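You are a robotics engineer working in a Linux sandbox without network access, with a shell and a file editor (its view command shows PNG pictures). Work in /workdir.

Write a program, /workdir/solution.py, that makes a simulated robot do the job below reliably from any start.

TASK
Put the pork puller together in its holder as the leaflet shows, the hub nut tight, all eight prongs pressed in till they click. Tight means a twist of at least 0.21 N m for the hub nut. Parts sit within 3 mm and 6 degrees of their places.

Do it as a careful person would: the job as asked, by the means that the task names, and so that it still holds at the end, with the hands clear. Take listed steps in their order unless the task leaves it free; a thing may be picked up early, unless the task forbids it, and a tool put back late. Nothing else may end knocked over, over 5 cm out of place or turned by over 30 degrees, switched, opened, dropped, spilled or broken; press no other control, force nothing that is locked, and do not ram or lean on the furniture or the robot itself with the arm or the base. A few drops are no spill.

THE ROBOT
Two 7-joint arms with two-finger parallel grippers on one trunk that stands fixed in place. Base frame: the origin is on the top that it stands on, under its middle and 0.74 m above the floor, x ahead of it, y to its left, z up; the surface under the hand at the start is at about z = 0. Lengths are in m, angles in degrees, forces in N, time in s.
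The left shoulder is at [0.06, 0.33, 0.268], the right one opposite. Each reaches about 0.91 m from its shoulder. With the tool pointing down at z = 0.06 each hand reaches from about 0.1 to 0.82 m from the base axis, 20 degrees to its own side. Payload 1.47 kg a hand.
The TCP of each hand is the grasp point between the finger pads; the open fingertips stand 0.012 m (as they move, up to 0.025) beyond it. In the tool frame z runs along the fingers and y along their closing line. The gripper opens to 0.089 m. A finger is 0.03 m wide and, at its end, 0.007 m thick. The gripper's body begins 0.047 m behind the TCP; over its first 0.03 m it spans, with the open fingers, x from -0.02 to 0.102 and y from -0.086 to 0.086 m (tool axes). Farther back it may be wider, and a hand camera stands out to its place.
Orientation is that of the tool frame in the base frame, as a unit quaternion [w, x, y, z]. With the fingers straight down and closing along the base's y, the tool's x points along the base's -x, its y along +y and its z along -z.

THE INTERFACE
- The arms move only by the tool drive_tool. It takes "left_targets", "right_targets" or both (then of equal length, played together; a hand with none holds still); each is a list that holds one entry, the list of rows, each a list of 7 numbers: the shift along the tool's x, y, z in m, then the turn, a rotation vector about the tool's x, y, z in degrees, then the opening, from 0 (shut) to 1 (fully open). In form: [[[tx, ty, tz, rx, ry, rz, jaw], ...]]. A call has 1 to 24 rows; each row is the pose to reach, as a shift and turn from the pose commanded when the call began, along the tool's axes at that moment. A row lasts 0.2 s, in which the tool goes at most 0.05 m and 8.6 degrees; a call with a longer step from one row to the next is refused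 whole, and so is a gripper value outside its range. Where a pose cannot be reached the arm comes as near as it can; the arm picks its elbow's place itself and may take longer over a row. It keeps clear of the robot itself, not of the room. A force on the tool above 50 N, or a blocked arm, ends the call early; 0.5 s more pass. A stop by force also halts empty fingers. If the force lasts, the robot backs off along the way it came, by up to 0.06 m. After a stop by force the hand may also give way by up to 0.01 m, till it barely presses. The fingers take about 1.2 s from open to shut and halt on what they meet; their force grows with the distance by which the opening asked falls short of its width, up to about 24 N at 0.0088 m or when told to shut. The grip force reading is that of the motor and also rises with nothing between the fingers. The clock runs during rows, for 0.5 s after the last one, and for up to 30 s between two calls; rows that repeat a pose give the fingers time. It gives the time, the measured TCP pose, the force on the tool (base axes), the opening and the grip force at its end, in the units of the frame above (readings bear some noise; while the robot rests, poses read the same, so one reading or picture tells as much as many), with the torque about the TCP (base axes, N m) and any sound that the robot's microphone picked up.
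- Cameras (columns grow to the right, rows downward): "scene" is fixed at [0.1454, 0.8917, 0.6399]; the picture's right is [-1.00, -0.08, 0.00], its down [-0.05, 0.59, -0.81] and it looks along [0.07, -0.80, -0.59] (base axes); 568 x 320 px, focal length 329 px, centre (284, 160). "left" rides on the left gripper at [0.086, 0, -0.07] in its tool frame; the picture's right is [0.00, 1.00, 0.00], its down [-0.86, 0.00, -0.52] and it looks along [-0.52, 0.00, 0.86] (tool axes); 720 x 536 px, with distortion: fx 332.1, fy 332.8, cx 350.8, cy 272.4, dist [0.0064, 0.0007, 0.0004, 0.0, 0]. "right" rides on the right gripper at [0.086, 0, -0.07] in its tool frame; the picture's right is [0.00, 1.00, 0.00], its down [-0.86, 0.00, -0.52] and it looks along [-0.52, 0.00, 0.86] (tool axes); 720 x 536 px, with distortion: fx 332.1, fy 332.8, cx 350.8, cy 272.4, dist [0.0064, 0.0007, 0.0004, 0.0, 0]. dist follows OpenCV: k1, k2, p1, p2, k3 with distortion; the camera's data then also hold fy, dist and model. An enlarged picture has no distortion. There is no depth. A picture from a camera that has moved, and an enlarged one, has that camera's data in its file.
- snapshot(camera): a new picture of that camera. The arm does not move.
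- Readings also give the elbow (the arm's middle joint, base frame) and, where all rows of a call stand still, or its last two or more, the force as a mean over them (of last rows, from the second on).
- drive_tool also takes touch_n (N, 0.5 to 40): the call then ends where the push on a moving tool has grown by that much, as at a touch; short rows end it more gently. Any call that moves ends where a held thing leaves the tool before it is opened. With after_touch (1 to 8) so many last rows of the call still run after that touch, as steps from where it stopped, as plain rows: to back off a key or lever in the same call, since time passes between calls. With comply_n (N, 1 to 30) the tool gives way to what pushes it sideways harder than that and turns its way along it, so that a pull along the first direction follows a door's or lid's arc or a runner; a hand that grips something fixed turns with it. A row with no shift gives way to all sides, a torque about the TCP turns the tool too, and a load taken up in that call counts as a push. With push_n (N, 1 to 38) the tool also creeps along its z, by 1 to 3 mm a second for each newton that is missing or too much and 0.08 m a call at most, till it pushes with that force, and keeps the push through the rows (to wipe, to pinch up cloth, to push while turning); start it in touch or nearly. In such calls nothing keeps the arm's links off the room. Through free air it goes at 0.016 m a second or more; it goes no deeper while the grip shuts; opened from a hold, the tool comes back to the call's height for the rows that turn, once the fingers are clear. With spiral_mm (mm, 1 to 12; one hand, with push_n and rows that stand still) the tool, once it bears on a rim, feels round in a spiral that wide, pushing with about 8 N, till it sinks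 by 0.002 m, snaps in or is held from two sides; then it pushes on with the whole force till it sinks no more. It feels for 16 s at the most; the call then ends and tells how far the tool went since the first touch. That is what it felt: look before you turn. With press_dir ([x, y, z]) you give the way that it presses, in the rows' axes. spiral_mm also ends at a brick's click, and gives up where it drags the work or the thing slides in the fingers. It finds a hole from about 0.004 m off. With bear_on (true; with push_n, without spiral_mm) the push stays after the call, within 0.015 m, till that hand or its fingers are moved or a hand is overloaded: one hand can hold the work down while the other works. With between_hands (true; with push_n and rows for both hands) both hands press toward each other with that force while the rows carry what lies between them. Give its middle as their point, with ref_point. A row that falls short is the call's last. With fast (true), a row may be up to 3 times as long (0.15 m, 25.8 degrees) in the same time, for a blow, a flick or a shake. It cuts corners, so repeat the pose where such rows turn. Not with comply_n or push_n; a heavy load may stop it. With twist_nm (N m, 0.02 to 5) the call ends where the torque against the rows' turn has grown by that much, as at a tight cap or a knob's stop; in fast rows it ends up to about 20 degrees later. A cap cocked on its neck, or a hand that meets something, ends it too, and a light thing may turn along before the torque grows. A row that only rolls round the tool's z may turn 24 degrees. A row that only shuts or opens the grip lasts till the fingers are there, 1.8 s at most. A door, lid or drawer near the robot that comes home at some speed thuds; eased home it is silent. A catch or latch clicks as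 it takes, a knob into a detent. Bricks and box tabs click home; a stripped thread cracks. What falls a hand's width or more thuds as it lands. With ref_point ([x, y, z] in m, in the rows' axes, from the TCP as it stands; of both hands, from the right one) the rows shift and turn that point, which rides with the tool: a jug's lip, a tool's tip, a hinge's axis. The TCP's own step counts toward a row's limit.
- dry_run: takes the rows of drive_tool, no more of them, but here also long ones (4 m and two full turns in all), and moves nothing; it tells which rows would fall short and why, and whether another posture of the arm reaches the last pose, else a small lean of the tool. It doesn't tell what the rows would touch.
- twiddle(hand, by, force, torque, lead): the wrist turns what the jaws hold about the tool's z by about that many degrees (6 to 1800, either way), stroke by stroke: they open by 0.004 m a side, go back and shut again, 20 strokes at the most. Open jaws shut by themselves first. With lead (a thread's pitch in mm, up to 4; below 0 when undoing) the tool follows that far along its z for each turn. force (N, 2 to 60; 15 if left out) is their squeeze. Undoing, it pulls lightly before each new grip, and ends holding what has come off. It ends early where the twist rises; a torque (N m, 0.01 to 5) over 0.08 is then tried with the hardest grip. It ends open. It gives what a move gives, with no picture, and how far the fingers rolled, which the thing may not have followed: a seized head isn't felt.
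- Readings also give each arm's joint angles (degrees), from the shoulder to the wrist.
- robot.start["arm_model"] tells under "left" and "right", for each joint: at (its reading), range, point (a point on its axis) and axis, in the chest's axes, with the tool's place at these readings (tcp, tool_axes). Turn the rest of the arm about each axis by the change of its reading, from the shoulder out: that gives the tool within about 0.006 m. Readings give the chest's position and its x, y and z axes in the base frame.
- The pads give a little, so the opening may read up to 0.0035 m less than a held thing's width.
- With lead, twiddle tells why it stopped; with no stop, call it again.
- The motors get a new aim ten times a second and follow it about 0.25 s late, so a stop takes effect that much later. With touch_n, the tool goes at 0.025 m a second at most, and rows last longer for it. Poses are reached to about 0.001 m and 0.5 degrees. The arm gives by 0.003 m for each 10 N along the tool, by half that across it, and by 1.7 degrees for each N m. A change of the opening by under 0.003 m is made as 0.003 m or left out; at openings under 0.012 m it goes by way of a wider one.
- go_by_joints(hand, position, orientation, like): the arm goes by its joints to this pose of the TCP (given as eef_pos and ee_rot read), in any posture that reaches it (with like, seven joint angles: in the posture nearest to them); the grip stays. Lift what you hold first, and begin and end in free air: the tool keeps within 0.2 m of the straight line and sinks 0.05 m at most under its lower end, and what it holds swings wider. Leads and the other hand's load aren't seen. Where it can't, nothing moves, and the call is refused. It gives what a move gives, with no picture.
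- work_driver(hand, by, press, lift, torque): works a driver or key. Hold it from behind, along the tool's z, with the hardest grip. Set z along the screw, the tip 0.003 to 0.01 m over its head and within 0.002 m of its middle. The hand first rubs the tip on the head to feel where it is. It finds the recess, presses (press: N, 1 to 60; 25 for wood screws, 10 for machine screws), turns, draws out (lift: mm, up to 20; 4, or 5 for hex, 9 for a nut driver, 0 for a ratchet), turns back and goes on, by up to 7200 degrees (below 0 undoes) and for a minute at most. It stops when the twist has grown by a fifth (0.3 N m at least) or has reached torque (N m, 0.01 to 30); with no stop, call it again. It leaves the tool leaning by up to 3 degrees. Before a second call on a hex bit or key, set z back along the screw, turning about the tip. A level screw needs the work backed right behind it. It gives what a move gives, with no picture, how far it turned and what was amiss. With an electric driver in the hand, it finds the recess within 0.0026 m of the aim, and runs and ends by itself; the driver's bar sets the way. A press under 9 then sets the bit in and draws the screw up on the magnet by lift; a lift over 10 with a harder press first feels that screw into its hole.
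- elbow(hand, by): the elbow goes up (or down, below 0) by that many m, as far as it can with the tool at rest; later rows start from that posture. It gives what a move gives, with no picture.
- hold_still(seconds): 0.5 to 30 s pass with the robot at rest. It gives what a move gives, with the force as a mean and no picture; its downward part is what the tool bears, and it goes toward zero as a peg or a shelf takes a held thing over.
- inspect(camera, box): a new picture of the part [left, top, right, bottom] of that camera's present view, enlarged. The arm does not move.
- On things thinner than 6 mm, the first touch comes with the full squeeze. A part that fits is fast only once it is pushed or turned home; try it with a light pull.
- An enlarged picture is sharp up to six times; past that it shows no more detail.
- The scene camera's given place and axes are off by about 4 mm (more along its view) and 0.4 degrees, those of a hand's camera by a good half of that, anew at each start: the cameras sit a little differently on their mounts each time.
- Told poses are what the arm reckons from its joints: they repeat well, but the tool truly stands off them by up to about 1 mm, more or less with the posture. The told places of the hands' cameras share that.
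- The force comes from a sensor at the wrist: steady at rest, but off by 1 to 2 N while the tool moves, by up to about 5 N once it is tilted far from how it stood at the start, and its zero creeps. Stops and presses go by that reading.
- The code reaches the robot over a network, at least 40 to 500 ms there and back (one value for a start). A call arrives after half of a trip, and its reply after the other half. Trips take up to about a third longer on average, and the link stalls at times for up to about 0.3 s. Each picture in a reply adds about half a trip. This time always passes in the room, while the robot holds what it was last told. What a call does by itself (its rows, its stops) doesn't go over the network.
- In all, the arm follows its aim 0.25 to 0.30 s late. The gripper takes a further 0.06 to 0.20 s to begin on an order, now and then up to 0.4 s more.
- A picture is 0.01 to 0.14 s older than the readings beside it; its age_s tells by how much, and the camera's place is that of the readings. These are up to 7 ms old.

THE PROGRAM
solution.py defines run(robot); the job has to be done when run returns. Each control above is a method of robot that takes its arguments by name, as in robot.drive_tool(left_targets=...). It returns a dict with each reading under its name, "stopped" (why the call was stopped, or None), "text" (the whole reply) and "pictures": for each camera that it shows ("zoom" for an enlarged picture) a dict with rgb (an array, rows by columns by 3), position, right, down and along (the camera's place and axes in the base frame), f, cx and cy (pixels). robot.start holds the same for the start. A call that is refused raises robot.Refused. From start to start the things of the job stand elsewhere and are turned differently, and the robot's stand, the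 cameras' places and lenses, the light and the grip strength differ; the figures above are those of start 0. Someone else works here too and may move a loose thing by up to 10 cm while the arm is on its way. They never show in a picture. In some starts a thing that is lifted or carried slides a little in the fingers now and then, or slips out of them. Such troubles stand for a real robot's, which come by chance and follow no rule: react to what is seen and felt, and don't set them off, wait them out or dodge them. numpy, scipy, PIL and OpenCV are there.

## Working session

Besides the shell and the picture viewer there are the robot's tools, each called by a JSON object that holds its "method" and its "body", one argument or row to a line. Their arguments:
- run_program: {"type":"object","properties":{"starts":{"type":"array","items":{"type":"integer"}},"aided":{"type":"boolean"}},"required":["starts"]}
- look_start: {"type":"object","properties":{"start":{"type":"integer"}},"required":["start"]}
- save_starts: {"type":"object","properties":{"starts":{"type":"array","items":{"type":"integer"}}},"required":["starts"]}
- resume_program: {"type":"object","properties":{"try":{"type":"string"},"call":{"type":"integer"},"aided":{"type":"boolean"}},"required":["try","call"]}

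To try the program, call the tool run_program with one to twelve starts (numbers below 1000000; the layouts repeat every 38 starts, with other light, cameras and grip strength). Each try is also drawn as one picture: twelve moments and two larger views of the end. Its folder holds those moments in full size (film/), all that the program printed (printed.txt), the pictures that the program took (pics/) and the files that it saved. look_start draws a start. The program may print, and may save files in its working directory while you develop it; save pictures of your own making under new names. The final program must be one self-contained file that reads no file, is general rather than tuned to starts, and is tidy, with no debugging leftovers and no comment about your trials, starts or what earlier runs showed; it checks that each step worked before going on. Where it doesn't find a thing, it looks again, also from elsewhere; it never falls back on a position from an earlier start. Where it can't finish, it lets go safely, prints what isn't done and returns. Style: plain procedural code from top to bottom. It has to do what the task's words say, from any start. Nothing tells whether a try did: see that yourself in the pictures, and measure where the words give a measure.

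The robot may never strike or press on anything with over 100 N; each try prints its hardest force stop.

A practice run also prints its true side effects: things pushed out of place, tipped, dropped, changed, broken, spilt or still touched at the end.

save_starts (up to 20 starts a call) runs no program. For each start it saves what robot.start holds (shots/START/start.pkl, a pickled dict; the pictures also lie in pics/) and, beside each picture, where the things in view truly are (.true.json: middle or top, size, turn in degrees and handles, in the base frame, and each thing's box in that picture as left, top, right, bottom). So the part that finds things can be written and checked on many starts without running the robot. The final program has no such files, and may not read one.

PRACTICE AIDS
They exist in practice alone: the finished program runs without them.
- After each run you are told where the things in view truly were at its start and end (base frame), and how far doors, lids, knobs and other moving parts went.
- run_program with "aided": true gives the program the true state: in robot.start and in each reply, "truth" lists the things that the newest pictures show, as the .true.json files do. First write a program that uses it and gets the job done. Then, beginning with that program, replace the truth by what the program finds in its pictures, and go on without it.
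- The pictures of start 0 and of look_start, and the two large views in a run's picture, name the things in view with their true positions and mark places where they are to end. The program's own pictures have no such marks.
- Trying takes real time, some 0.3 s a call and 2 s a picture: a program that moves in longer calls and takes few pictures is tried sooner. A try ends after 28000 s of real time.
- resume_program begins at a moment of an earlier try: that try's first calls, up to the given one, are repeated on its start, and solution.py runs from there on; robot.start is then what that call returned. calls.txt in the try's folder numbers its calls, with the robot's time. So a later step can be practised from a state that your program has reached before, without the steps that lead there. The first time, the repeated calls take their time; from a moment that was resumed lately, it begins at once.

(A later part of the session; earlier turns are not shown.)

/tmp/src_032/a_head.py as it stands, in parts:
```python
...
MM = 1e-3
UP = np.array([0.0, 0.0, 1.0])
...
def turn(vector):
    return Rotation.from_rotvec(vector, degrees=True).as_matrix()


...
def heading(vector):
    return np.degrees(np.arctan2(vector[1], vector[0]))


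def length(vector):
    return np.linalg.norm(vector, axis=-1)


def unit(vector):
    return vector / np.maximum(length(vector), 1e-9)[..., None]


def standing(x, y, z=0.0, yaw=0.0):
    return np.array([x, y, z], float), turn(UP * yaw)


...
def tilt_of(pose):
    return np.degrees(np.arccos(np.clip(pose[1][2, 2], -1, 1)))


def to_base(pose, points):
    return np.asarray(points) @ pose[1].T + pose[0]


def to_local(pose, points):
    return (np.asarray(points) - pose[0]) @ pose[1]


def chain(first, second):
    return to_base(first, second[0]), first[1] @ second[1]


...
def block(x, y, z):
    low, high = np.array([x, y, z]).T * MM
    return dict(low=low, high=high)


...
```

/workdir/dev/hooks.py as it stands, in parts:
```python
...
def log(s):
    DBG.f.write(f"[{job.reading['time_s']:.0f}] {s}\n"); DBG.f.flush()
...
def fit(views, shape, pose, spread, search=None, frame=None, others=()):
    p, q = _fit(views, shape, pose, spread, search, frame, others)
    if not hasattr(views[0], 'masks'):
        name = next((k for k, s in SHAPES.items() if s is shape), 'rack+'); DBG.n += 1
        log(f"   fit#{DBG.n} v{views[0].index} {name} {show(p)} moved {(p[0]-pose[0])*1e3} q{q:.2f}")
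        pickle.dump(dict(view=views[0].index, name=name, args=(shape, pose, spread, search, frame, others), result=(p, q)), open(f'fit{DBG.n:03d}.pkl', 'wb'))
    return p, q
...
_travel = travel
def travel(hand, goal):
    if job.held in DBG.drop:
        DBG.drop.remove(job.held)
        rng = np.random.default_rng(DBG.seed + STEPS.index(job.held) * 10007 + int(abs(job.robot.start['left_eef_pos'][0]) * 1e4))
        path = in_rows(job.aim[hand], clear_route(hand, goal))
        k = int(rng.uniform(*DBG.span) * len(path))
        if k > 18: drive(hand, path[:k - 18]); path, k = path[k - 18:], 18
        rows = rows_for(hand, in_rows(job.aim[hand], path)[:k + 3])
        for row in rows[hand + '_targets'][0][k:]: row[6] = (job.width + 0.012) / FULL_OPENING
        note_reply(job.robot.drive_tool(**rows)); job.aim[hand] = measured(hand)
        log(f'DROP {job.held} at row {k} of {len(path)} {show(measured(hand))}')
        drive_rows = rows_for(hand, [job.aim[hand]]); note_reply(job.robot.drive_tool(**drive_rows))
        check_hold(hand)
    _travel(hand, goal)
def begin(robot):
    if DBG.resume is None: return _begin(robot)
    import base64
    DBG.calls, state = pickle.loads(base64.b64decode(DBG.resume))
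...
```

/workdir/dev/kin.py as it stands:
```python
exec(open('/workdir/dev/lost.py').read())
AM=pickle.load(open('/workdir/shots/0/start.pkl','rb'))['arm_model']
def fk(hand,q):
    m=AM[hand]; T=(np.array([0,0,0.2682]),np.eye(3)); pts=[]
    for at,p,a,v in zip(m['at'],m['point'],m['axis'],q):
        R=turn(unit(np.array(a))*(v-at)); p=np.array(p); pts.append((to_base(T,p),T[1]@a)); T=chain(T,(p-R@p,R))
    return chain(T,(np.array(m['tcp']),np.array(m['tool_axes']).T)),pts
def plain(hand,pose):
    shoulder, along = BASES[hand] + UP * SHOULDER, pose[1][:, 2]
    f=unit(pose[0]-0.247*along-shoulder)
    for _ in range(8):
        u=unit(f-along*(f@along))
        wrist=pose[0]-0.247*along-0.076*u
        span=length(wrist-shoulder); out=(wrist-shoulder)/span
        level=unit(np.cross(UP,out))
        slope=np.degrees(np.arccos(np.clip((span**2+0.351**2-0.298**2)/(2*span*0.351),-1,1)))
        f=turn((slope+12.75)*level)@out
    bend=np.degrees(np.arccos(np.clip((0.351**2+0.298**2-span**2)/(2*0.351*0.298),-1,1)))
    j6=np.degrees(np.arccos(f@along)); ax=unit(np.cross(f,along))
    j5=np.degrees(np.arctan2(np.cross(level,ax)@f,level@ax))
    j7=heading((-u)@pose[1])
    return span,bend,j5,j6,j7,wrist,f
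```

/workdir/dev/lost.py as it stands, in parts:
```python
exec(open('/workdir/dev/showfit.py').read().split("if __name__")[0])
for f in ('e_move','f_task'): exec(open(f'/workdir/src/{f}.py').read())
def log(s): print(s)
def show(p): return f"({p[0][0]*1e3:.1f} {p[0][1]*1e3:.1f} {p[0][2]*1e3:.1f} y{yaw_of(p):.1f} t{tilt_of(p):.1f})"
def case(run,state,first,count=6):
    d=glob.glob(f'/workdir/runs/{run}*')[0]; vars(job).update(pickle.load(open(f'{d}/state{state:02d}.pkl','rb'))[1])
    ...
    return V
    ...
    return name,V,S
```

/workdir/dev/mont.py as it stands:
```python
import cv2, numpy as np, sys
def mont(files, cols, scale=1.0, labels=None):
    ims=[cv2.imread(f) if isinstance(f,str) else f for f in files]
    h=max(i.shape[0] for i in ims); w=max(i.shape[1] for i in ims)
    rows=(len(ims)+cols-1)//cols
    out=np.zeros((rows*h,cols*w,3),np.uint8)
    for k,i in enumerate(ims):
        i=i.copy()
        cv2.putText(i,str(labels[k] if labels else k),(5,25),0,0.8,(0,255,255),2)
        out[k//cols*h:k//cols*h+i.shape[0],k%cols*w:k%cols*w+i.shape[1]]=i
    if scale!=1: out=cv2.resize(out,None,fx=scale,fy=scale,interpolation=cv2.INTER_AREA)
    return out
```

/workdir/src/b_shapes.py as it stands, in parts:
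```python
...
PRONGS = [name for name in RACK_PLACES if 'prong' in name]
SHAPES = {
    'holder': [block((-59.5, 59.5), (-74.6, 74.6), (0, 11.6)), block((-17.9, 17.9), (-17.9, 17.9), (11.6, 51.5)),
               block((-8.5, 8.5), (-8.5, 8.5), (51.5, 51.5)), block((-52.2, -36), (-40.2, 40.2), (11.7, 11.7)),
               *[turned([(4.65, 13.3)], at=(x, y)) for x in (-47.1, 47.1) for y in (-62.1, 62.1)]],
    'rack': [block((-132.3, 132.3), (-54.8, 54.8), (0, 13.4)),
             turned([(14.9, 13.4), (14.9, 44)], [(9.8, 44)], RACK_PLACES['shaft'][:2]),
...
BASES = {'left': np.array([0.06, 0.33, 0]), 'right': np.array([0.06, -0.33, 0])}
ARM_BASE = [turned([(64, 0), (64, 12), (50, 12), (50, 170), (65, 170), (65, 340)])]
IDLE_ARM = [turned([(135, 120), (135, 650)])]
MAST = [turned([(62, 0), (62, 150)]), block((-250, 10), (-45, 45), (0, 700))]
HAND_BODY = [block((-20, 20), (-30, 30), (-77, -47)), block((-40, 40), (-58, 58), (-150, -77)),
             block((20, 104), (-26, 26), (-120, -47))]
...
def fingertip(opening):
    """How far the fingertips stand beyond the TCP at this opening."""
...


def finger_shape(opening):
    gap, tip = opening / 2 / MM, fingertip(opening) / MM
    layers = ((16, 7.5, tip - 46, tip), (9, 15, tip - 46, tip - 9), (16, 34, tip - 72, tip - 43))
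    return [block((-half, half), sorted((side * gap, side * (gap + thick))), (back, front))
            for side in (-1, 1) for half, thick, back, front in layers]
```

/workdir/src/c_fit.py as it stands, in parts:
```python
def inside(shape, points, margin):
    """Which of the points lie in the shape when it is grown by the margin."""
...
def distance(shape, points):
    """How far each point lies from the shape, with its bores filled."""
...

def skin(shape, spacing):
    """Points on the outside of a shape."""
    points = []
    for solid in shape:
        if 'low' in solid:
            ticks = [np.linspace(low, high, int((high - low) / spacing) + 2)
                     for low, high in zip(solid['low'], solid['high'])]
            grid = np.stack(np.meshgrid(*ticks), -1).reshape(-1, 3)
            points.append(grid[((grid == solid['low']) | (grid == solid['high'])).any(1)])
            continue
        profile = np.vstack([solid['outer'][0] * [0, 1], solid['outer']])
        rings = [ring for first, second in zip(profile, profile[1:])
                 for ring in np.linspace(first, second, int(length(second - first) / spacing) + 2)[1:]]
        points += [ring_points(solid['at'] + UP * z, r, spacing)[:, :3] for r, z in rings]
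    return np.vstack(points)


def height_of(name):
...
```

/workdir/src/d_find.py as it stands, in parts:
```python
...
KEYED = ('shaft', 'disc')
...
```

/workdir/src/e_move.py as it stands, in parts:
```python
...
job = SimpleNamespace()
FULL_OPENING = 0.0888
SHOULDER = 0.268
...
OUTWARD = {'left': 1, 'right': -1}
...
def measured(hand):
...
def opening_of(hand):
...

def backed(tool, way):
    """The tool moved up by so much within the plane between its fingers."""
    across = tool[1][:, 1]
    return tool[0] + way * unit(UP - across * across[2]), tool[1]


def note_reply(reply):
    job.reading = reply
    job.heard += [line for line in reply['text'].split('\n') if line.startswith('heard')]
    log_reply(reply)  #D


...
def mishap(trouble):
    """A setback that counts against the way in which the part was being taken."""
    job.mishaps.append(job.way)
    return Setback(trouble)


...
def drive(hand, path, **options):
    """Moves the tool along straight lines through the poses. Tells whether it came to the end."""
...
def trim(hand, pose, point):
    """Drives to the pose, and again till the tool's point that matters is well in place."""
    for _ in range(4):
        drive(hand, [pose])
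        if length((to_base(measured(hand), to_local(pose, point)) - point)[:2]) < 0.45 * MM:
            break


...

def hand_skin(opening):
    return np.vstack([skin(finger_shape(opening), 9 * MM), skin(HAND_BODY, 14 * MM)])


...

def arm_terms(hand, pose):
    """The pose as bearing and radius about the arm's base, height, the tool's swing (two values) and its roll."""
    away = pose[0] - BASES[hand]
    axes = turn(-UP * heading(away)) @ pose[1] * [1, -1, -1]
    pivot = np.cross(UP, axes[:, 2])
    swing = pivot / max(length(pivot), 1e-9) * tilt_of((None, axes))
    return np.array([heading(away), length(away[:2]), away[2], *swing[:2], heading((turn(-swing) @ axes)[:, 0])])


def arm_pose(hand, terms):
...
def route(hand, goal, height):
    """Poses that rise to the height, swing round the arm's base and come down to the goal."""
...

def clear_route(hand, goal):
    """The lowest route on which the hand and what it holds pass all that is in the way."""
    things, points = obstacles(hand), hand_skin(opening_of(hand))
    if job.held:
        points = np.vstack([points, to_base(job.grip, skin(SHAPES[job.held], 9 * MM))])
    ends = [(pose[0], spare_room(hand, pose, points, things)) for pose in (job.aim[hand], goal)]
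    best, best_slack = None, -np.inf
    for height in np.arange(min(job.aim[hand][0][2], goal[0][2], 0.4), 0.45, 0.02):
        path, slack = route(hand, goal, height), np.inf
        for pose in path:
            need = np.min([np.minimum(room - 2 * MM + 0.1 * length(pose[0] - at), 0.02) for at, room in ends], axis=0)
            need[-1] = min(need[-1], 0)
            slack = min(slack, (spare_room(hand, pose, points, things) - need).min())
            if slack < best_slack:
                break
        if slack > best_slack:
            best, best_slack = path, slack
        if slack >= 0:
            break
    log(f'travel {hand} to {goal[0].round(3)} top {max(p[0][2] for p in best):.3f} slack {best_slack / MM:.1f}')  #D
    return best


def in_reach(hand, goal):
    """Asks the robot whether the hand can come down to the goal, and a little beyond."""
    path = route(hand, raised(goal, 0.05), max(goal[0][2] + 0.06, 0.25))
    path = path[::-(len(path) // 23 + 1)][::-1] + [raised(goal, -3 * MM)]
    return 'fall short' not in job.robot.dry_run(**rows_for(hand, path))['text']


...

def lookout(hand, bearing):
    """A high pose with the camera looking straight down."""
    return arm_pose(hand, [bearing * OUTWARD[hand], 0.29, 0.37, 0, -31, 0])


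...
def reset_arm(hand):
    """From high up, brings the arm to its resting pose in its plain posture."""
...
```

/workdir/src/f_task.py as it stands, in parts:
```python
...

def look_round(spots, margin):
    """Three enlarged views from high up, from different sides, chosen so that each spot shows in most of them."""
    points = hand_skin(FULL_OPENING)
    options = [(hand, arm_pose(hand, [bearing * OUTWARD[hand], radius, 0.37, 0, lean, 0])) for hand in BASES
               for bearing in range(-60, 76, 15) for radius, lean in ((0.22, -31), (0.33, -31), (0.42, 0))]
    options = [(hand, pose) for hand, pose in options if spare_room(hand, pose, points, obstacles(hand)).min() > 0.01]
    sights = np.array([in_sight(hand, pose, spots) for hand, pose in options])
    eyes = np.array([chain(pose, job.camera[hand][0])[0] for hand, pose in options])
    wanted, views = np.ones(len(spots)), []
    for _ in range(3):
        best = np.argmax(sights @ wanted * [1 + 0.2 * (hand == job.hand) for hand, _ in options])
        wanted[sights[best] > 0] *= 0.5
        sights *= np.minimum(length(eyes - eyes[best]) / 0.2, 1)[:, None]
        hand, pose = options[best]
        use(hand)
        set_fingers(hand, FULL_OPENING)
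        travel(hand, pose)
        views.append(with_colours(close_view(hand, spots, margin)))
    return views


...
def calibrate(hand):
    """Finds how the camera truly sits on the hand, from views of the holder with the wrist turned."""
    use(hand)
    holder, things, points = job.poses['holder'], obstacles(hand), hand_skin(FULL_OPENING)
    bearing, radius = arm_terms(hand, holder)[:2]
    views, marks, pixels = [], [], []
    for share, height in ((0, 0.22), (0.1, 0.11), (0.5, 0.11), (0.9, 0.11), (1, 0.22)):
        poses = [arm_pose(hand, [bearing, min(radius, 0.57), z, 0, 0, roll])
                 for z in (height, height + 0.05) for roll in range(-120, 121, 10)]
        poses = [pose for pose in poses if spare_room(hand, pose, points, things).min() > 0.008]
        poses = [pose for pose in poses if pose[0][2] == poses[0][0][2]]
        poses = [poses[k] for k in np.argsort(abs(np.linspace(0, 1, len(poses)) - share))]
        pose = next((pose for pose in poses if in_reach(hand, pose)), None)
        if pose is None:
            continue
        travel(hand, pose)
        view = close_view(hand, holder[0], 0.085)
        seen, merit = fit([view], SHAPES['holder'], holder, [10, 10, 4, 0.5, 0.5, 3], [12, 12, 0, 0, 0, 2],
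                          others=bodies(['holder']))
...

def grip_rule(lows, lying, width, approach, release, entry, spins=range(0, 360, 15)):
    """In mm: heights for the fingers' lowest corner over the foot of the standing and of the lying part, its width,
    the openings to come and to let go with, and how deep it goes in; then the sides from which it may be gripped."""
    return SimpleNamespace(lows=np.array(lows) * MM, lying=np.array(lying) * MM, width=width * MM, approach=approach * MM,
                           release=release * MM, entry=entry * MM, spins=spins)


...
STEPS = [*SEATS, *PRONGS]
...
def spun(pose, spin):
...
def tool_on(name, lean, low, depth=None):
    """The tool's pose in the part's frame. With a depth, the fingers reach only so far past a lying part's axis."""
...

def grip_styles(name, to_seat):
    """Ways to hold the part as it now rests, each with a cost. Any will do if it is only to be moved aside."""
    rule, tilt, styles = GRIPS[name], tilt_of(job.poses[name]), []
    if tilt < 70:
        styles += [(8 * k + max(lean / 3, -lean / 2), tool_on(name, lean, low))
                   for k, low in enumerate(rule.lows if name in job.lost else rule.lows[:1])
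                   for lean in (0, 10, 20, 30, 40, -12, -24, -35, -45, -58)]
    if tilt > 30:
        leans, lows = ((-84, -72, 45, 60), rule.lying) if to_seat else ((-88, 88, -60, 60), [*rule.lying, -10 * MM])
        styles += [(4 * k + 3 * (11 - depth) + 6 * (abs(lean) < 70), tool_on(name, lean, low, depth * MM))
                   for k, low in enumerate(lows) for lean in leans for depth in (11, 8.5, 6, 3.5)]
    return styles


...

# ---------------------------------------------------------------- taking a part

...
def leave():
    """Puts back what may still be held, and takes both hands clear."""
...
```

View /workdir/dev/m0.png

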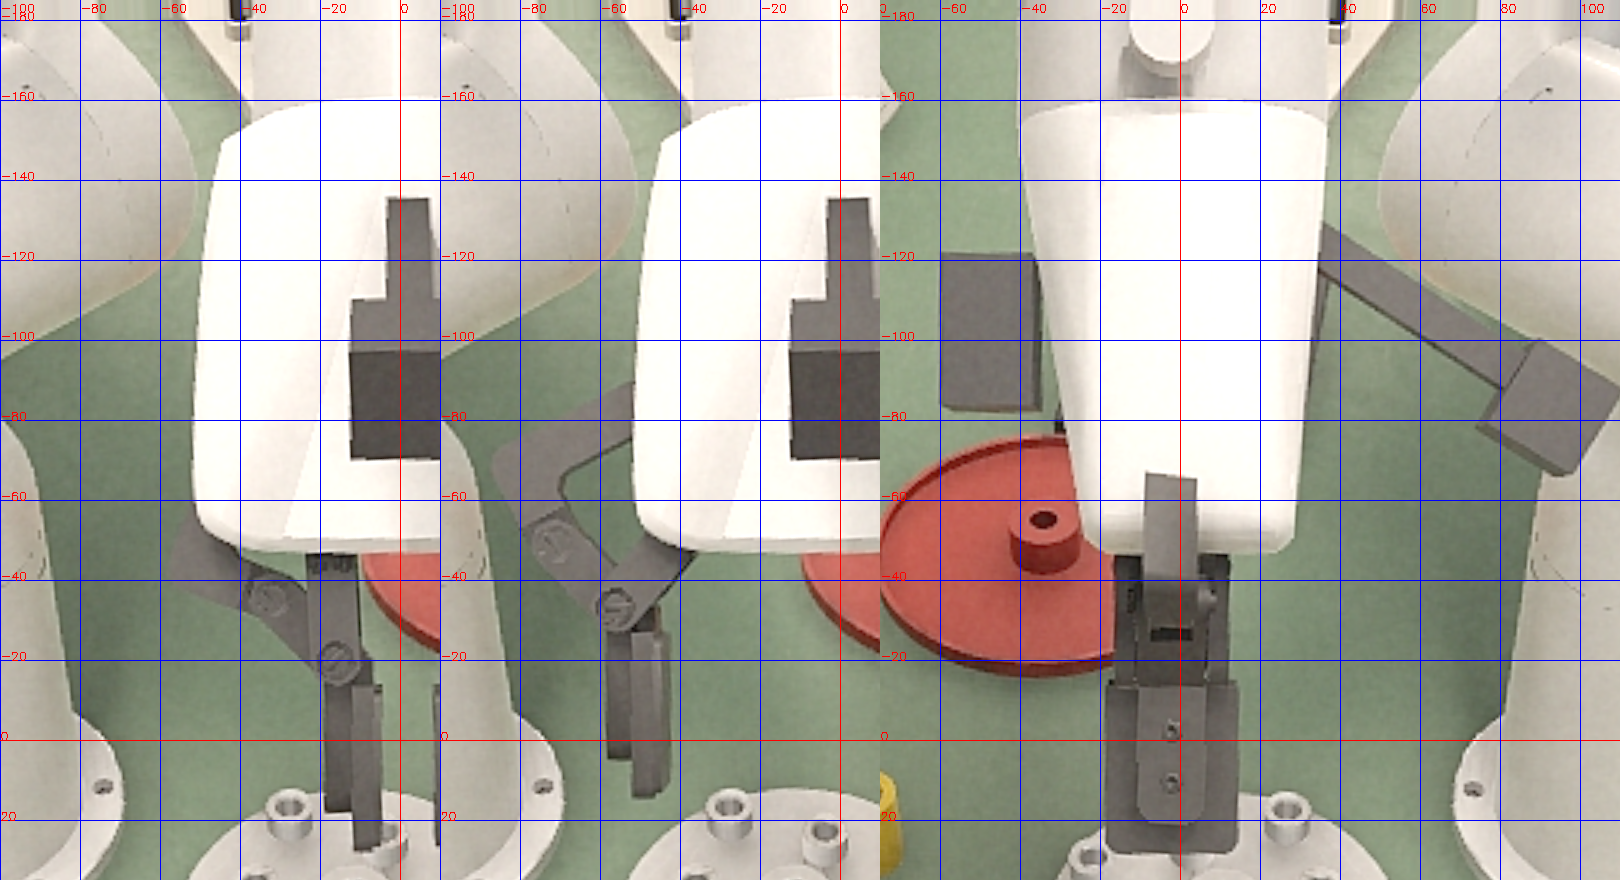

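```bash
cd /workdir && cp -r src /tmp/src_033 && cat dev/plans.py dev/lib.py | cut -c1-220
```

```text
import sys
exec(open('/workdir/dev/lib.py').read())
for f in ('e_move','f_task'): exec(open(f'/workdir/src/{f}.py').read())
LOG=[]
def log(s): LOG.append(s)
def setup(start):
    T=truth(start)
    job.wall=0.72; job.poses={}; job.racked=list(RACK_PLACES); job.mishaps=[]
    for k,n in NAMES.items():
        if n not in T: print(start,'missing',n); continue
        c=T[n]['centre']; job.poses[k]=standing(c[0],c[1],0,T[n]['yaw'])
    l=job.poses.get('leaflet',standing(0.6,0,0,-90)); job.poses['leaflet']=(l[0]-l[1][:,1]*0.087,l[1]@LEAFLET_LEAN)
    if 'rack' in job.poses: set_rack(job.poses['rack'])
    return T
if __name__=='__main__':
    H=json.load(open('/workdir/dev/holders.json'))
    for s in map(int,sys.argv[1:]) if sys.argv[1:] else range(38):
        setup(s); job.poses['holder']=standing(*H[str(s)]); job.tip=job.poses['holder'][0]+UP*0.172; out=f'{s} H{H[str(s)]} '; t=time.process_time()
        for name in STEPS:
            if name not in job.poses: out+='| ? '; job.poses[name]=seat_of(name); continue
            try:
                hand,lean,a,b=choose_grip(name); cost=float(LOG[-1].split('float64(')[1].split(')')[0])
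                out+=f'|{name[0]}{name[-1]} {hand[0].upper()}{cost:.0f}'+(f' l{lean}' if lean else '')
            except Setback as e: out+=f'| {name} NONE {job.poses[name][0][:2]}'; a=b=0
            job.poses[name]=chain(seat_of(name),standing(0,0,0,b-a))
            if name in job.racked: job.racked.remove(name)
        print(out,f'{time.process_time()-t:.0f}s',flush=True)
import sys,glob,pickle,json,time; sys.path.insert(0,'/workdir/dev')
from mont import mont
for f in ('a_head','b_shapes','c_fit','d_find'): exec(open(f'/workdir/src/{f}.py').read())
np.set_printoptions(precision=2,suppress=True,linewidth=170)
K={'left':np.r_[np.array([-1.6752,-0.6678,-1.3551])/1e3,[-0.2842,-0.146,0.0722]],'right':np.r_[np.array([-0.1986,-2.7372,0.0194])/1e3,[-0.1459,-0.141,-0.0315]]}
def L(run,i):
    c=pickle.load(open(glob.glob(f'/workdir/runs/{run}*/v{i:03d}.pkl')[0],'rb'))
    A=np.array([c['right'],c['down'],c['along']]).T; U,_,V=np.linalg.svd(A); k=K[c['hand']]
    v=SimpleNamespace(rgb=c['rgb'],pose=chain((np.array(c['position']),U@V),(k[:3],turn(k[3:]))),focal=np.array([c['f']]*2),centre=np.array([c['cx'],c['cy']])-0.5,bulge=0,screens=[],tcp=(c['tcp'],c['R']))
    return prepare(v)
def overlay(v,bodies,gain=1):
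    im=np.clip(v.rgb[...,::-1].astype(float)*gain,0,255).astype(np.uint8).copy()
    for shape,pose in bodies:
        P,n=visible_edges(v,shape,pose,[b for b in bodies if b[0] is not shape])
        if not len(P): continue
        px=project(v,P); o,c=edge_offsets(v,px,n,2)
        for (a,b),oo,cc in zip(px,o,c): cv2.circle(im,(int(a*16),int(b*16)),16,(0,255,0) if cc>0.4 and abs(oo)<1.2 else (255,0,255),-1,cv2.LINE_AA,4)
    return im
def fitdims(views,make,g0,gs,poses,ps,reaches=(14,10,7,5,4,3,2,2)):
    "make(g)->shape; poses per group of views"
    g0=np.array(g0,float); ng=len(g0); units=np.array([MM]*3+[1]*3)
    spread=np.r_[gs,np.tile(np.array(ps)*units,len(poses))]; x=np.zeros(len(spread))
    def place(x,i): return shifted(poses[i],x[ng+6*i:ng+6*i+6],(poses[i][0],np.eye(3)))
    for reach in reaches:
        H=np.eye(len(x)); b=-x/np.maximum(spread,1e-12); rows=[];offs=[];cl=[]
        for i,grp in enumerate(views):
            for v in grp:
                P,n=visible_edges(v,make(g0+x[:ng]),place(x,i)); px=project(v,P); o,c=edge_offsets(v,px,n,reach)
                J=[]
                from scipy.spatial import cKDTree
                for k in range(len(x)):
                    y=x.copy(); y[k]+=spread[k]*1e-3
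                    if k<ng:
                        eye=to_local(place(x,i),v.pose[0]); sp=min(4*MM,max(MM,7*length(place(x,i)[0]-v.pose[0])/v.focal[0]))
                        E=to_base(place(y,i),shape_edges(make(g0+y[:ng]),eye,sp)[:,:3]); d,j=cKDTree(E).query(P); Q=np.where((d<2e-5)[:,None],E[j],P)
                    else: Q=to_base(place(y,i),to_local(place(x,i),P))
                    J.append(((project(v,Q)-px)*n).sum(1)*1e3)
                rows.append(np.array(J).T);offs.append(o);cl.append(c)
        J=np.vstack(rows);o=np.hstack(offs);c=np.hstack(cl);st=np.zeros(len(x))
        for _ in range(8):
            w=0.2*c/(1+((o-J@st)/(0.3*reach))**2); st=np.linalg.solve((J.T*w)@J+H,(J.T*w)@o+b)
        x=x+st*spread
    print('dims',g0+x[:ng],'q',np.mean(c*(abs(o-J@st)<1.2)))
    out=[place(x,i) for i in range(len(poses))]
    for p in out: print('  pose',p[0]*1e3,round(yaw_of(p),2),round(tilt_of(p),2))
    return g0+x[:ng],out
def snap(png):
    c=json.load(open(png[:-4]+'.json')); rgb=cv2.imread(png)[...,::-1].copy()
    A=np.array([c['right'],c['down'],c['along']]).T; U,_,V=np.linalg.svd(A)
    pose=(np.array(c['position']),U@V)
    v=SimpleNamespace(rgb=rgb,pose=pose,focal=np.array([c['f'],c.get('fy',c['f'])]),centre=np.array([c['cx'],c['cy']])-0.5,bulge=c.get('dist',[0])[0],screens=[],name=png)
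    v.hand='left' if 'left' in png else 'right'
    v.tcp=chain(pose,inverse((np.array([0.0853,0,-0.0699]),np.array([[0,1,0],[-0.856,0,-0.517],[-0.517,0,0.856]]).T)))
    return prepare(v)
def truth(start):
    T={}
    for cam in ('scene','left','right'):
        for t in json.load(open(f'/workdir/shots/{start%38}/pics/000_{cam}.true.json'))['things']: T.setdefault(t['name'],t)
    return T
def survey(d):
    V=[snap(f) for f in sorted(glob.glob(d+'/pics/0*.png')) if '000_' not in f][:4]
    for v in V: v.screens=[(finger_shape(0.0888),v.tcp)]; v.masks=colour_masks(v)
    return V
NAMES=dict(guard='splash guard',sleeve='spacer sleeve',disc='prong disc',nut='hub nut',rack='drying rack',leaflet='leaflet')
def showmap(l):
    im=np.zeros(l['green'].shape+(3,))
    for k,c in dict(green=(0,120,0),red=(0,0,255),yellow=(0,255,255),grey=(200,200,200)).items(): im+=l[k][...,None]*c
    return np.clip(im,0,255).astype(np.uint8)[::-1,::-1]
```

```bash
cd /workdir && python3 - <<'E'
import re
def sub(path, old, new, count=1):
    s=open(path).read(); assert old in s, (path, old[:60]); open(path,'w').write(s.replace(old,new,count))
def between(path, a, b, new):
    s=open(path).read(); i=s.index(a); j=s.index(b,i) if b else len(s); open(path,'w').write(s[:i]+new+s[j:])

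B='src/b_shapes.py'
between(B,'HAND_BODY =','TRUNK =','''HAND_BODY = [block((-24, 29), (-55, 55), (-80, -47)), block((-39, 39), (-55, 55), (-160, -80)),
             block((-60, -39), (-22, 22), (-126, -83)), block((39, 73), (-6, 6), (-130, -92)),
             block((73, 102), (-15, 15), (-103, -66)), block((102, 112), (-15, 15), (-98, -73))]
''')
between(B,'def finger_shape',None,'''def finger_shape(opening, width=None):
    """The fingers at the opening, pads first; with a width, all the room that they take as they shut on it."""
    inner, gap, tip = np.array([(width or opening) / 2, opening / 2, fingertip(width or opening)]) / MM
    layers = ((16, 7.5, 46, 0), (9, 15, 46, 9), (15, 22, 72, 42), (9, 38, 72, 51), (8, 54, 92, 62))
    return [block((-half, half), sorted((side * inner, side * (gap + thick))), (tip - back, tip - front))
            for half, thick, back, front in layers for side in (-1, 1)]
''')

C='src/c_fit.py'
sub(C,'def skin(shape, spacing):','''def bounds(shape):
    """The smallest block that holds the shape."""
    corners = []
    for solid in shape:
        if 'low' in solid:
            corners += [solid['low'], solid['high']]
        else:
            corners += [solid['at'] + (side * r, side * r, z) for r, z in solid['outer'] for side in (-1, 1)]
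    return [dict(low=np.min(corners, axis=0), high=np.max(corners, axis=0))]


def skin(shape, spacing):''')

E='src/e_move.py'
between(E,'def backed(','def note_reply','')
sub(E,'''    """A setback that counts against the way in which the part was being taken."""
    job.mishaps.append(job.way)''','''    """A setback that counts against the pose in which the hand last set to work."""
    job.mishaps.append(job.goal)''')
sub(E,'''        drive(hand, [pose])
        if length((to_base(measured(hand), to_local(pose, point)) - point)[:2]) < 0.45 * MM:
            break''','''        drive(hand, [pose], touch_n=8)
        if job.reading['stopped'] or length((to_base(measured(hand), to_local(pose, point)) - point)[:2]) < 0.45 * MM:
            break''')
between(E,'def hand_skin','def arm_terms','''ROOMY = 0.025


def hand_skin(opening, width=None, spacing=5 * MM):
    fingers = finger_shape(opening, width)
    return np.vstack([skin(fingers[:2], spacing), skin(fingers[2:] + HAND_BODY, 3 * spacing)])


def lowest_finger(pose, opening):
    return to_base(pose, skin(finger_shape(opening), 0.05))[:, 2].min()


def obstacles(hand, without=()):
    """All that the hand has to keep off: shape, pose and the least gap to leave."""
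    other = 'left' if hand == 'right' else 'right'
    origin = standing(0, 0)
    found = [([block((-2000, 2000), (-2000, 2000), (-100, 0))], origin, 2 * MM),
             ([block((720, 2000), (-2000, 2000), (0, 2000))], origin, 10 * MM),
             (ARM_BASE, standing(*BASES[hand]), 6 * MM), (MAST, origin, 6 * MM),
             (ARM_BASE + IDLE_ARM, standing(*BASES[other]), 6 * MM)]
    for name, pose in job.poses.items():
        if name == 'leaflet':
            found.append(([block((-210, 210), (0, 120), (0, 322))], pose, 4 * MM))
        elif name not in without:
            found.append((SHAPES[name], pose, 2 * MM))
    return found


def stacked(poses):
    """Many poses as one pair of arrays."""
    return np.array([pose[0] for pose in poses]), np.array([pose[1] for pose in poses])


def dot(first, second):
    return (first * second).sum(-1)


def arm_posture(hand, poses):
    """With the elbow upright: what the joints have to spare at each pose, as a gap, and points along wrist and forearm."""
    (places, axes), shoulder = poses, BASES[hand] + UP * SHOULDER
    along = axes[:, :, 2]
    forearm = places - 0.247 * along - shoulder
    for _ in range(6):
        hinge = unit(np.cross(forearm, along))
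        offset = np.cross(hinge, along)
        wrist = places - 0.247 * along + 0.076 * offset
        span, out = length(wrist - shoulder), unit(wrist - shoulder)
        level = unit(np.cross(UP, out))
        slope = np.arccos(np.clip((span ** 2 + 0.351 ** 2 - 0.298 ** 2) / (2 * span * 0.351), -1, 1))[:, None] + 0.2225
        forearm = np.cos(slope) * out + np.sin(slope) * np.cross(level, out)
    twist, bend, roll = np.degrees(np.arccos(np.clip(
        [dot(level, hinge), dot(forearm, along), dot(offset, axes[:, :, 0])], -1, 1)))
    spare = [span - 0.15, 0.635 - span, (120 - twist) * MM / 2, (bend - 8) * MM, (150 - bend) * MM, (155 - roll) * MM / 4]
    balls = [places - along * k for k in (0.19, 0.25)] + [wrist - forearm * k for k in (0, 0.06, 0.12, 0.18)]
    return np.min(spare, axis=0), np.stack(balls, 1)


def least_gaps(shape, place, clouds, reach):
    """How near each cloud of points comes to the placed shape, or the reach if that is less."""
    local, gaps = to_local(place, clouds), np.full(clouds.shape[:2], reach)
    near = inside(bounds(shape), local, reach)
    gaps[near] = distance(shape, local[near])
    return gaps.min(1, initial=reach)


def spare_room(hand, poses, points, things):
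    """For each pose and obstacle, the gap that is left beyond its least gap; last, the same for the joints."""
    joints, balls = arm_posture(hand, poses)
    clouds = points @ poses[1].transpose(0, 2, 1) + poses[0][:, None]
    middles, size = clouds.mean(1), length(points - points.mean(0)).max()
    room = np.full((len(joints), len(things)), ROOMY)
    for k, (shape, place, least) in enumerate(things):
        near = distance(bounds(shape), to_local(place, middles)) < size + ROOMY + least
        room[near, k] = least_gaps(shape, place, clouds[near], ROOMY + least) - least
        if shape is not ARM_BASE:
            room[:, k] = np.minimum(room[:, k], least_gaps(shape, place, balls, 0.1) - 0.055 - least)
    return np.c_[room, np.minimum(joints, ROOMY)]


''')
between(E,'def clear_route','def in_reach','''def clear_route(hand, goal):
    """The lowest route on which the hand and what it holds pass all that is in the way."""
    things, points = obstacles(hand), hand_skin(opening_of(hand))
    if job.held:
        points = np.vstack([points, to_base(job.grip, skin(SHAPES[job.held], 9 * MM))])
    ends = stacked([job.aim[hand], goal])
    at_ends, best, best_slack = spare_room(hand, ends, points, things), None, -np.inf
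    for height in np.arange(min(*ends[0][:, 2], 0.4), 0.45, 0.02):
        path = route(hand, goal, height)
        away = length(stacked(path)[0][:, None] - ends[0])
        need = np.minimum((at_ends - 2 * MM + 0.1 * away[..., None]).min(1), [0.02] * len(things) + [0])
        slack = (spare_room(hand, stacked(path), points, things) - need).min()
        if slack > best_slack:
            best, best_slack = path, slack
        if slack >= 0:
            break
    log(f'travel {hand} to {goal[0].round(3)} top {max(p[0][2] for p in best):.3f} slack {best_slack / MM:.1f}')  #D
    return best


''')
between(E,'def travel','def lookout','''def travel(hand, goal):
    """Takes the hand to the goal. An elbow that has sagged is set upright, an arm that is stuck high up is unwound."""
    job.goal = hand, goal
    for attempt in range(3):
        arrived = drive(hand, clear_route(hand, goal))
        if not arrived and job.reading['stopped']:
            break
        if not arrived and attempt == 1 and job.aim[hand][0][2] > 0.24:
            reset_arm(hand)
        elif not arrived or abs(job.reading[hand + '_joint angles'][2]) > 30:
            note_reply(job.robot.elbow(hand=hand, by=0.2))
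        if arrived:
            return
    raise mishap(f'the {hand} hand did not get where it was sent')


''')

F='src/f_task.py'
sub(F,'''    points = hand_skin(FULL_OPENING)
    options = [(hand, arm_pose(hand, [bearing * OUTWARD[hand], radius, 0.37, 0, lean, 0])) for hand in BASES
               for bearing in range(-60, 76, 15) for radius, lean in ((0.22, -31), (0.33, -31), (0.42, 0))]
    options = [(hand, pose) for hand, pose in options if spare_room(hand, pose, points, obstacles(hand)).min() > 0.01]
''','''    options = [(hand, pose) for hand in BASES for pose in roomy_poses(hand, [
        [bearing * OUTWARD[hand], radius, 0.37, 0, lean, 0]
        for bearing in range(-60, 76, 15) for radius, lean in ((0.22, -31), (0.33, -31), (0.42, 0))])]
''')
sub(F,'def look_round(','''def roomy_poses(hand, terms):
    """Those of the poses, given in the arm's terms, at which the open hand has room to spare."""
    poses = [arm_pose(hand, values) for values in terms]
    room = spare_room(hand, stacked(poses), hand_skin(FULL_OPENING), obstacles(hand))
    return [pose for pose, gaps in zip(poses, room) if gaps.min() > 8 * MM]


def look_round(''')
sub(F,"    holder, things, points = job.poses['holder'], obstacles(hand), hand_skin(FULL_OPENING)\n","    holder = job.poses['holder']\n")
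sub(F,'''        poses = [arm_pose(hand, [bearing, min(radius, 0.57), z, 0, 0, roll])
                 for z in (height, height + 0.05) for roll in range(-120, 121, 10)]
        poses = [pose for pose in poses if spare_room(hand, pose, points, things).min() > 0.008]
''','''        poses = roomy_poses(hand, [[bearing, min(radius, 0.57), z, 0, 0, roll]
                                   for z in (height, height + 0.05) for roll in range(-120, 121, 10)])
''')
between(F,'def grip_rule','SEATS =','''def grip_rule(lows, lying, body, width, approach, release, entry, spins=range(0, 360, 15)):
    """In mm: heights for the fingers' lowest corner over the foot of the standing and of the lying part, the stretch that
    has the width, the openings to come and to let go with, and how deep it goes in; then the sides to grip it from."""
    sizes = dict(lows=lows, lying=lying, body=body, width=width, approach=approach, release=release, entry=entry)
    return SimpleNamespace(spins=spins, **{key: np.array(value) * MM for key, value in sizes.items()})


GRIPS = {'shaft': grip_rule([96, 114], [64, 84], [90, 136], 12, 36, 36, 35.5),
         'guard': grip_rule([10], [10], [], 32, 56, 52, 98),
         'sleeve': grip_rule([14, 22], [4], [0, 36], 24, 44, 42, 76),
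         'disc': grip_rule([11], [11], [], 28, 37, 37, 40, range(45, 360, 90)),
         'nut': grip_rule([4, 8], [-2], [0, 18], 28, 48, 42, 9.5),
         **{name: grip_rule([20, 32], [13, 26], [10, 42], 12, 32, 22, 10) for name in PRONGS[:4]},
         **{name: grip_rule([30, 52], [24, 13, 44], [10, 64], 12, 32, 22, 10) for name in PRONGS[4:]}}
''')
between(F,'def grip_styles','# ---------------------------------------------------------------- taking a part','''def loose_grips(name):
    """Grips on a lying part that only serve to move it: across it from either end, and from end to end."""
    rule, height, grips = GRIPS[name], height_of(name), []
    for corner in np.linspace(*(rule.body + [6 * MM, -3 * MM]), 4):
        for lean, depth in product((88, -88, 74, -74, 60, -60, 45, -45), (2.5, 4.5, 9)):
            tool = tool_on(name, lean, corner - 0.032 * abs(np.sin(np.radians(lean))), depth * MM)
            mirrored = chain((rule.body.sum() * UP, turn([180, 0, 0])), tool)
            cost = 40 / depth + 4 * (abs(lean) < 80)
            grips += [(cost + 150 * abs(corner - 8 * MM - height / 2), tool, rule.width),
                      (cost + 150 * abs(rule.body.sum() - corner + 8 * MM - height / 2), mirrored, rule.width)]
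    for side, offset, depth in product((-1, 1), (0, 6, -6, 12, -12), (2.5, 4.5, 9)) if height < 0.08 else ():
        tool = np.array([fingertip(height) - depth * MM, offset * MM, height / 2]), turn([0, -90, 0]) @ turn(UP * 90 * side)
        grips.append((8 + 40 / depth + abs(offset) / 2, tool, height))
    return grips


def grip_styles(name, to_seat):
    """Ways to hold the part as it now rests: cost, the tool's pose on it, its width there, the opening to come with."""
    rule, tilt, stray, grips = GRIPS[name], tilt_of(job.poses[name]), name in job.lost, []
    if tilt < 70:
        grips += [(8 * k + max(lean / 3, -lean / 2), tool_on(name, lean, low), rule.width)
                  for k, low in enumerate(rule.lows if stray else rule.lows[:1])
                  for lean in (0, 10, 20, 30, 40, -12, -24, -35, -45, -58)]
    if tilt > 30:
        grips += [(4 * k + 3 * (11 - depth) + 4 * (abs(lean) < 70), tool_on(name, lean, low, depth * MM), rule.width)
                  for k, low in enumerate(rule.lying) for lean in (-84, -72, 45, 60) for depth in (11, 8.5, 6, 3.5)]
    if tilt > 30 and not to_seat and len(rule.body):
        grips += loose_grips(name)
    plays = [(0, rule.approach - rule.width), (5, 7 * MM)][:1 + stray]
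    return [SimpleNamespace(cost=cost + extra, tool=tool, width=width, opening=min(width + play, FULL_OPENING))
            for cost, tool, width in grips for extra, play in plays]


def way_out(axes, lying):
    """Two shifts by which the tool leaves a grip: up between its fingers, and on up or, if the part lies, back."""
    across = axes[..., 1]
    up = unit(UP - across * across[..., 2:])
    return (0.012 * up, 0.012 * up - 0.06 * axes[..., 2]) if lying else (0.03 * up, 0.07 * up)


def awkwardness(hand, poses, points, things, lying=False, leeway=0):
    """How tight things are for the tool at each of the poses and on its way out; endless where it doesn't fit."""
    places, axes = poses
    room = np.full((len(places), len(things) + 1), ROOMY)
    room[:, 0] = (axes[:, 2] @ points.T).min(1) + places[:, 2] - things[0][2]
    room[:, -1] = arm_posture(hand, poses)[0]
    for shift in (0, *way_out(axes, lying)):
        fits = room.min(1) > -leeway
        room[fits] = np.minimum(room[fits], spare_room(hand, ((places + shift)[fits], axes[fits]), points, things))
    costs = 10 * (np.maximum(1 - room / ROOMY, 0) ** 2).sum(1) - 6 / MM * np.minimum(room.min(1), 0)
    for place, failed in (pose for owner, pose in job.mishaps if owner == hand):
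        likeness = np.maximum((axes * failed).sum((1, 2)) - 2.4, 0) / 0.6
        costs += (length(places - place) < 0.15) * (3 + 12 * likeness)
    return np.where(room.min(1) > -leeway, costs, np.inf)


def put_costs(name, hand, places, tool, points, leeway=0):
    """How awkward it is to hold the part at each of the places."""
    on_shaft = length((places[0][0] - job.poses['holder'][0])[:2]) < 0.02
    things = obstacles(hand, [*STEPS[:STEPS.index(name)] * on_shaft, name])
    return awkwardness(hand, stacked([chain(place, tool) for place in places]), points, things, leeway=leeway)


def grip_plans(name, seat, leeway):
    """Rough plans, those with most room first: cost, hand, style, and the tool's poses at the part and at the seat."""
    rule, here, plans = GRIPS[name], job.poses[name], []
    lying = tilt_of(here) > 30
    spins = np.array(rule.spins) + (round(heading(here[1][2])) if lying and name != 'disc' else 0)
    parts, seats = [spun(here, spin) for spin in spins], [spun(seat, spin) for spin in spins if seat]
    for hand, style in product(BASES, grip_styles(name, bool(seat))):
        tools = [chain(part, style.tool) for part in parts]
        picks = awkwardness(hand, stacked(tools), rough_skin(style.opening, style.width), obstacles(hand, [name]), lying, leeway)
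        picks += style.cost + 5 * (length(here[0] - BASES[hand]) ** 2 + length((seat or here)[0] - BASES[hand]) ** 2)
        if seat and picks.min() < np.inf:
            puts = put_costs(name, hand, seats, style.tool, rough_skin(rule.release, rule.width))
        for a in np.flatnonzero(picks < np.inf):
            b = np.argmin(np.where((name in KEYED) * (spins - spins[a]) % 90, np.inf, puts)) if seat else 0
            plans.append((picks[a] + (puts[b] if seat else 0), hand, style, tools[a], seat and chain(seats[b], style.tool)))
    return sorted((plan for plan in plans if plan[0] < np.inf), key=lambda plan: plan[0])


''')
E
grep -n "backed\|job.way\|choose_place\|choose_grip\|put_costs" src/*.py dev/hooks.py
```

```text
src/f_task.py:278:def put_costs(name, hand, places, tool, points, leeway=0):
src/f_task.py:296:            puts = put_costs(name, hand, seats, style.tool, rough_skin(rule.release, rule.width))
src/f_task.py:350:        return backed(chain(job.poses[name], on_part), height)
src/f_task.py:414:    yaw = choose_place(hand, places, extras)
src/f_task.py:423:        plan = choose_grip(name)
src/f_task.py:437:        plan = choose_grip(name, seat_of(name))
src/f_task.py:583:    spin = choose_place(hand, {k: spun(seat_of(name), k) for k in range(0, 360, 90 if name in KEYED else 15)}, {})
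src/f_task.py:686:    """Runs the nut down and tightens it. Where it binds before it is down, it is backed off and started again."""
src/f_task.py:725:        plan = choose_grip(name, seat_of(name))
src/f_task.py:728:            plan = choose_grip(name, seat_of(name))
src/f_task.py:803:    job.held, job.hand, job.way, job.lost = None, 'left', (), {}
dev/hooks.py:85:    job.way, job.lost = (), {}
```

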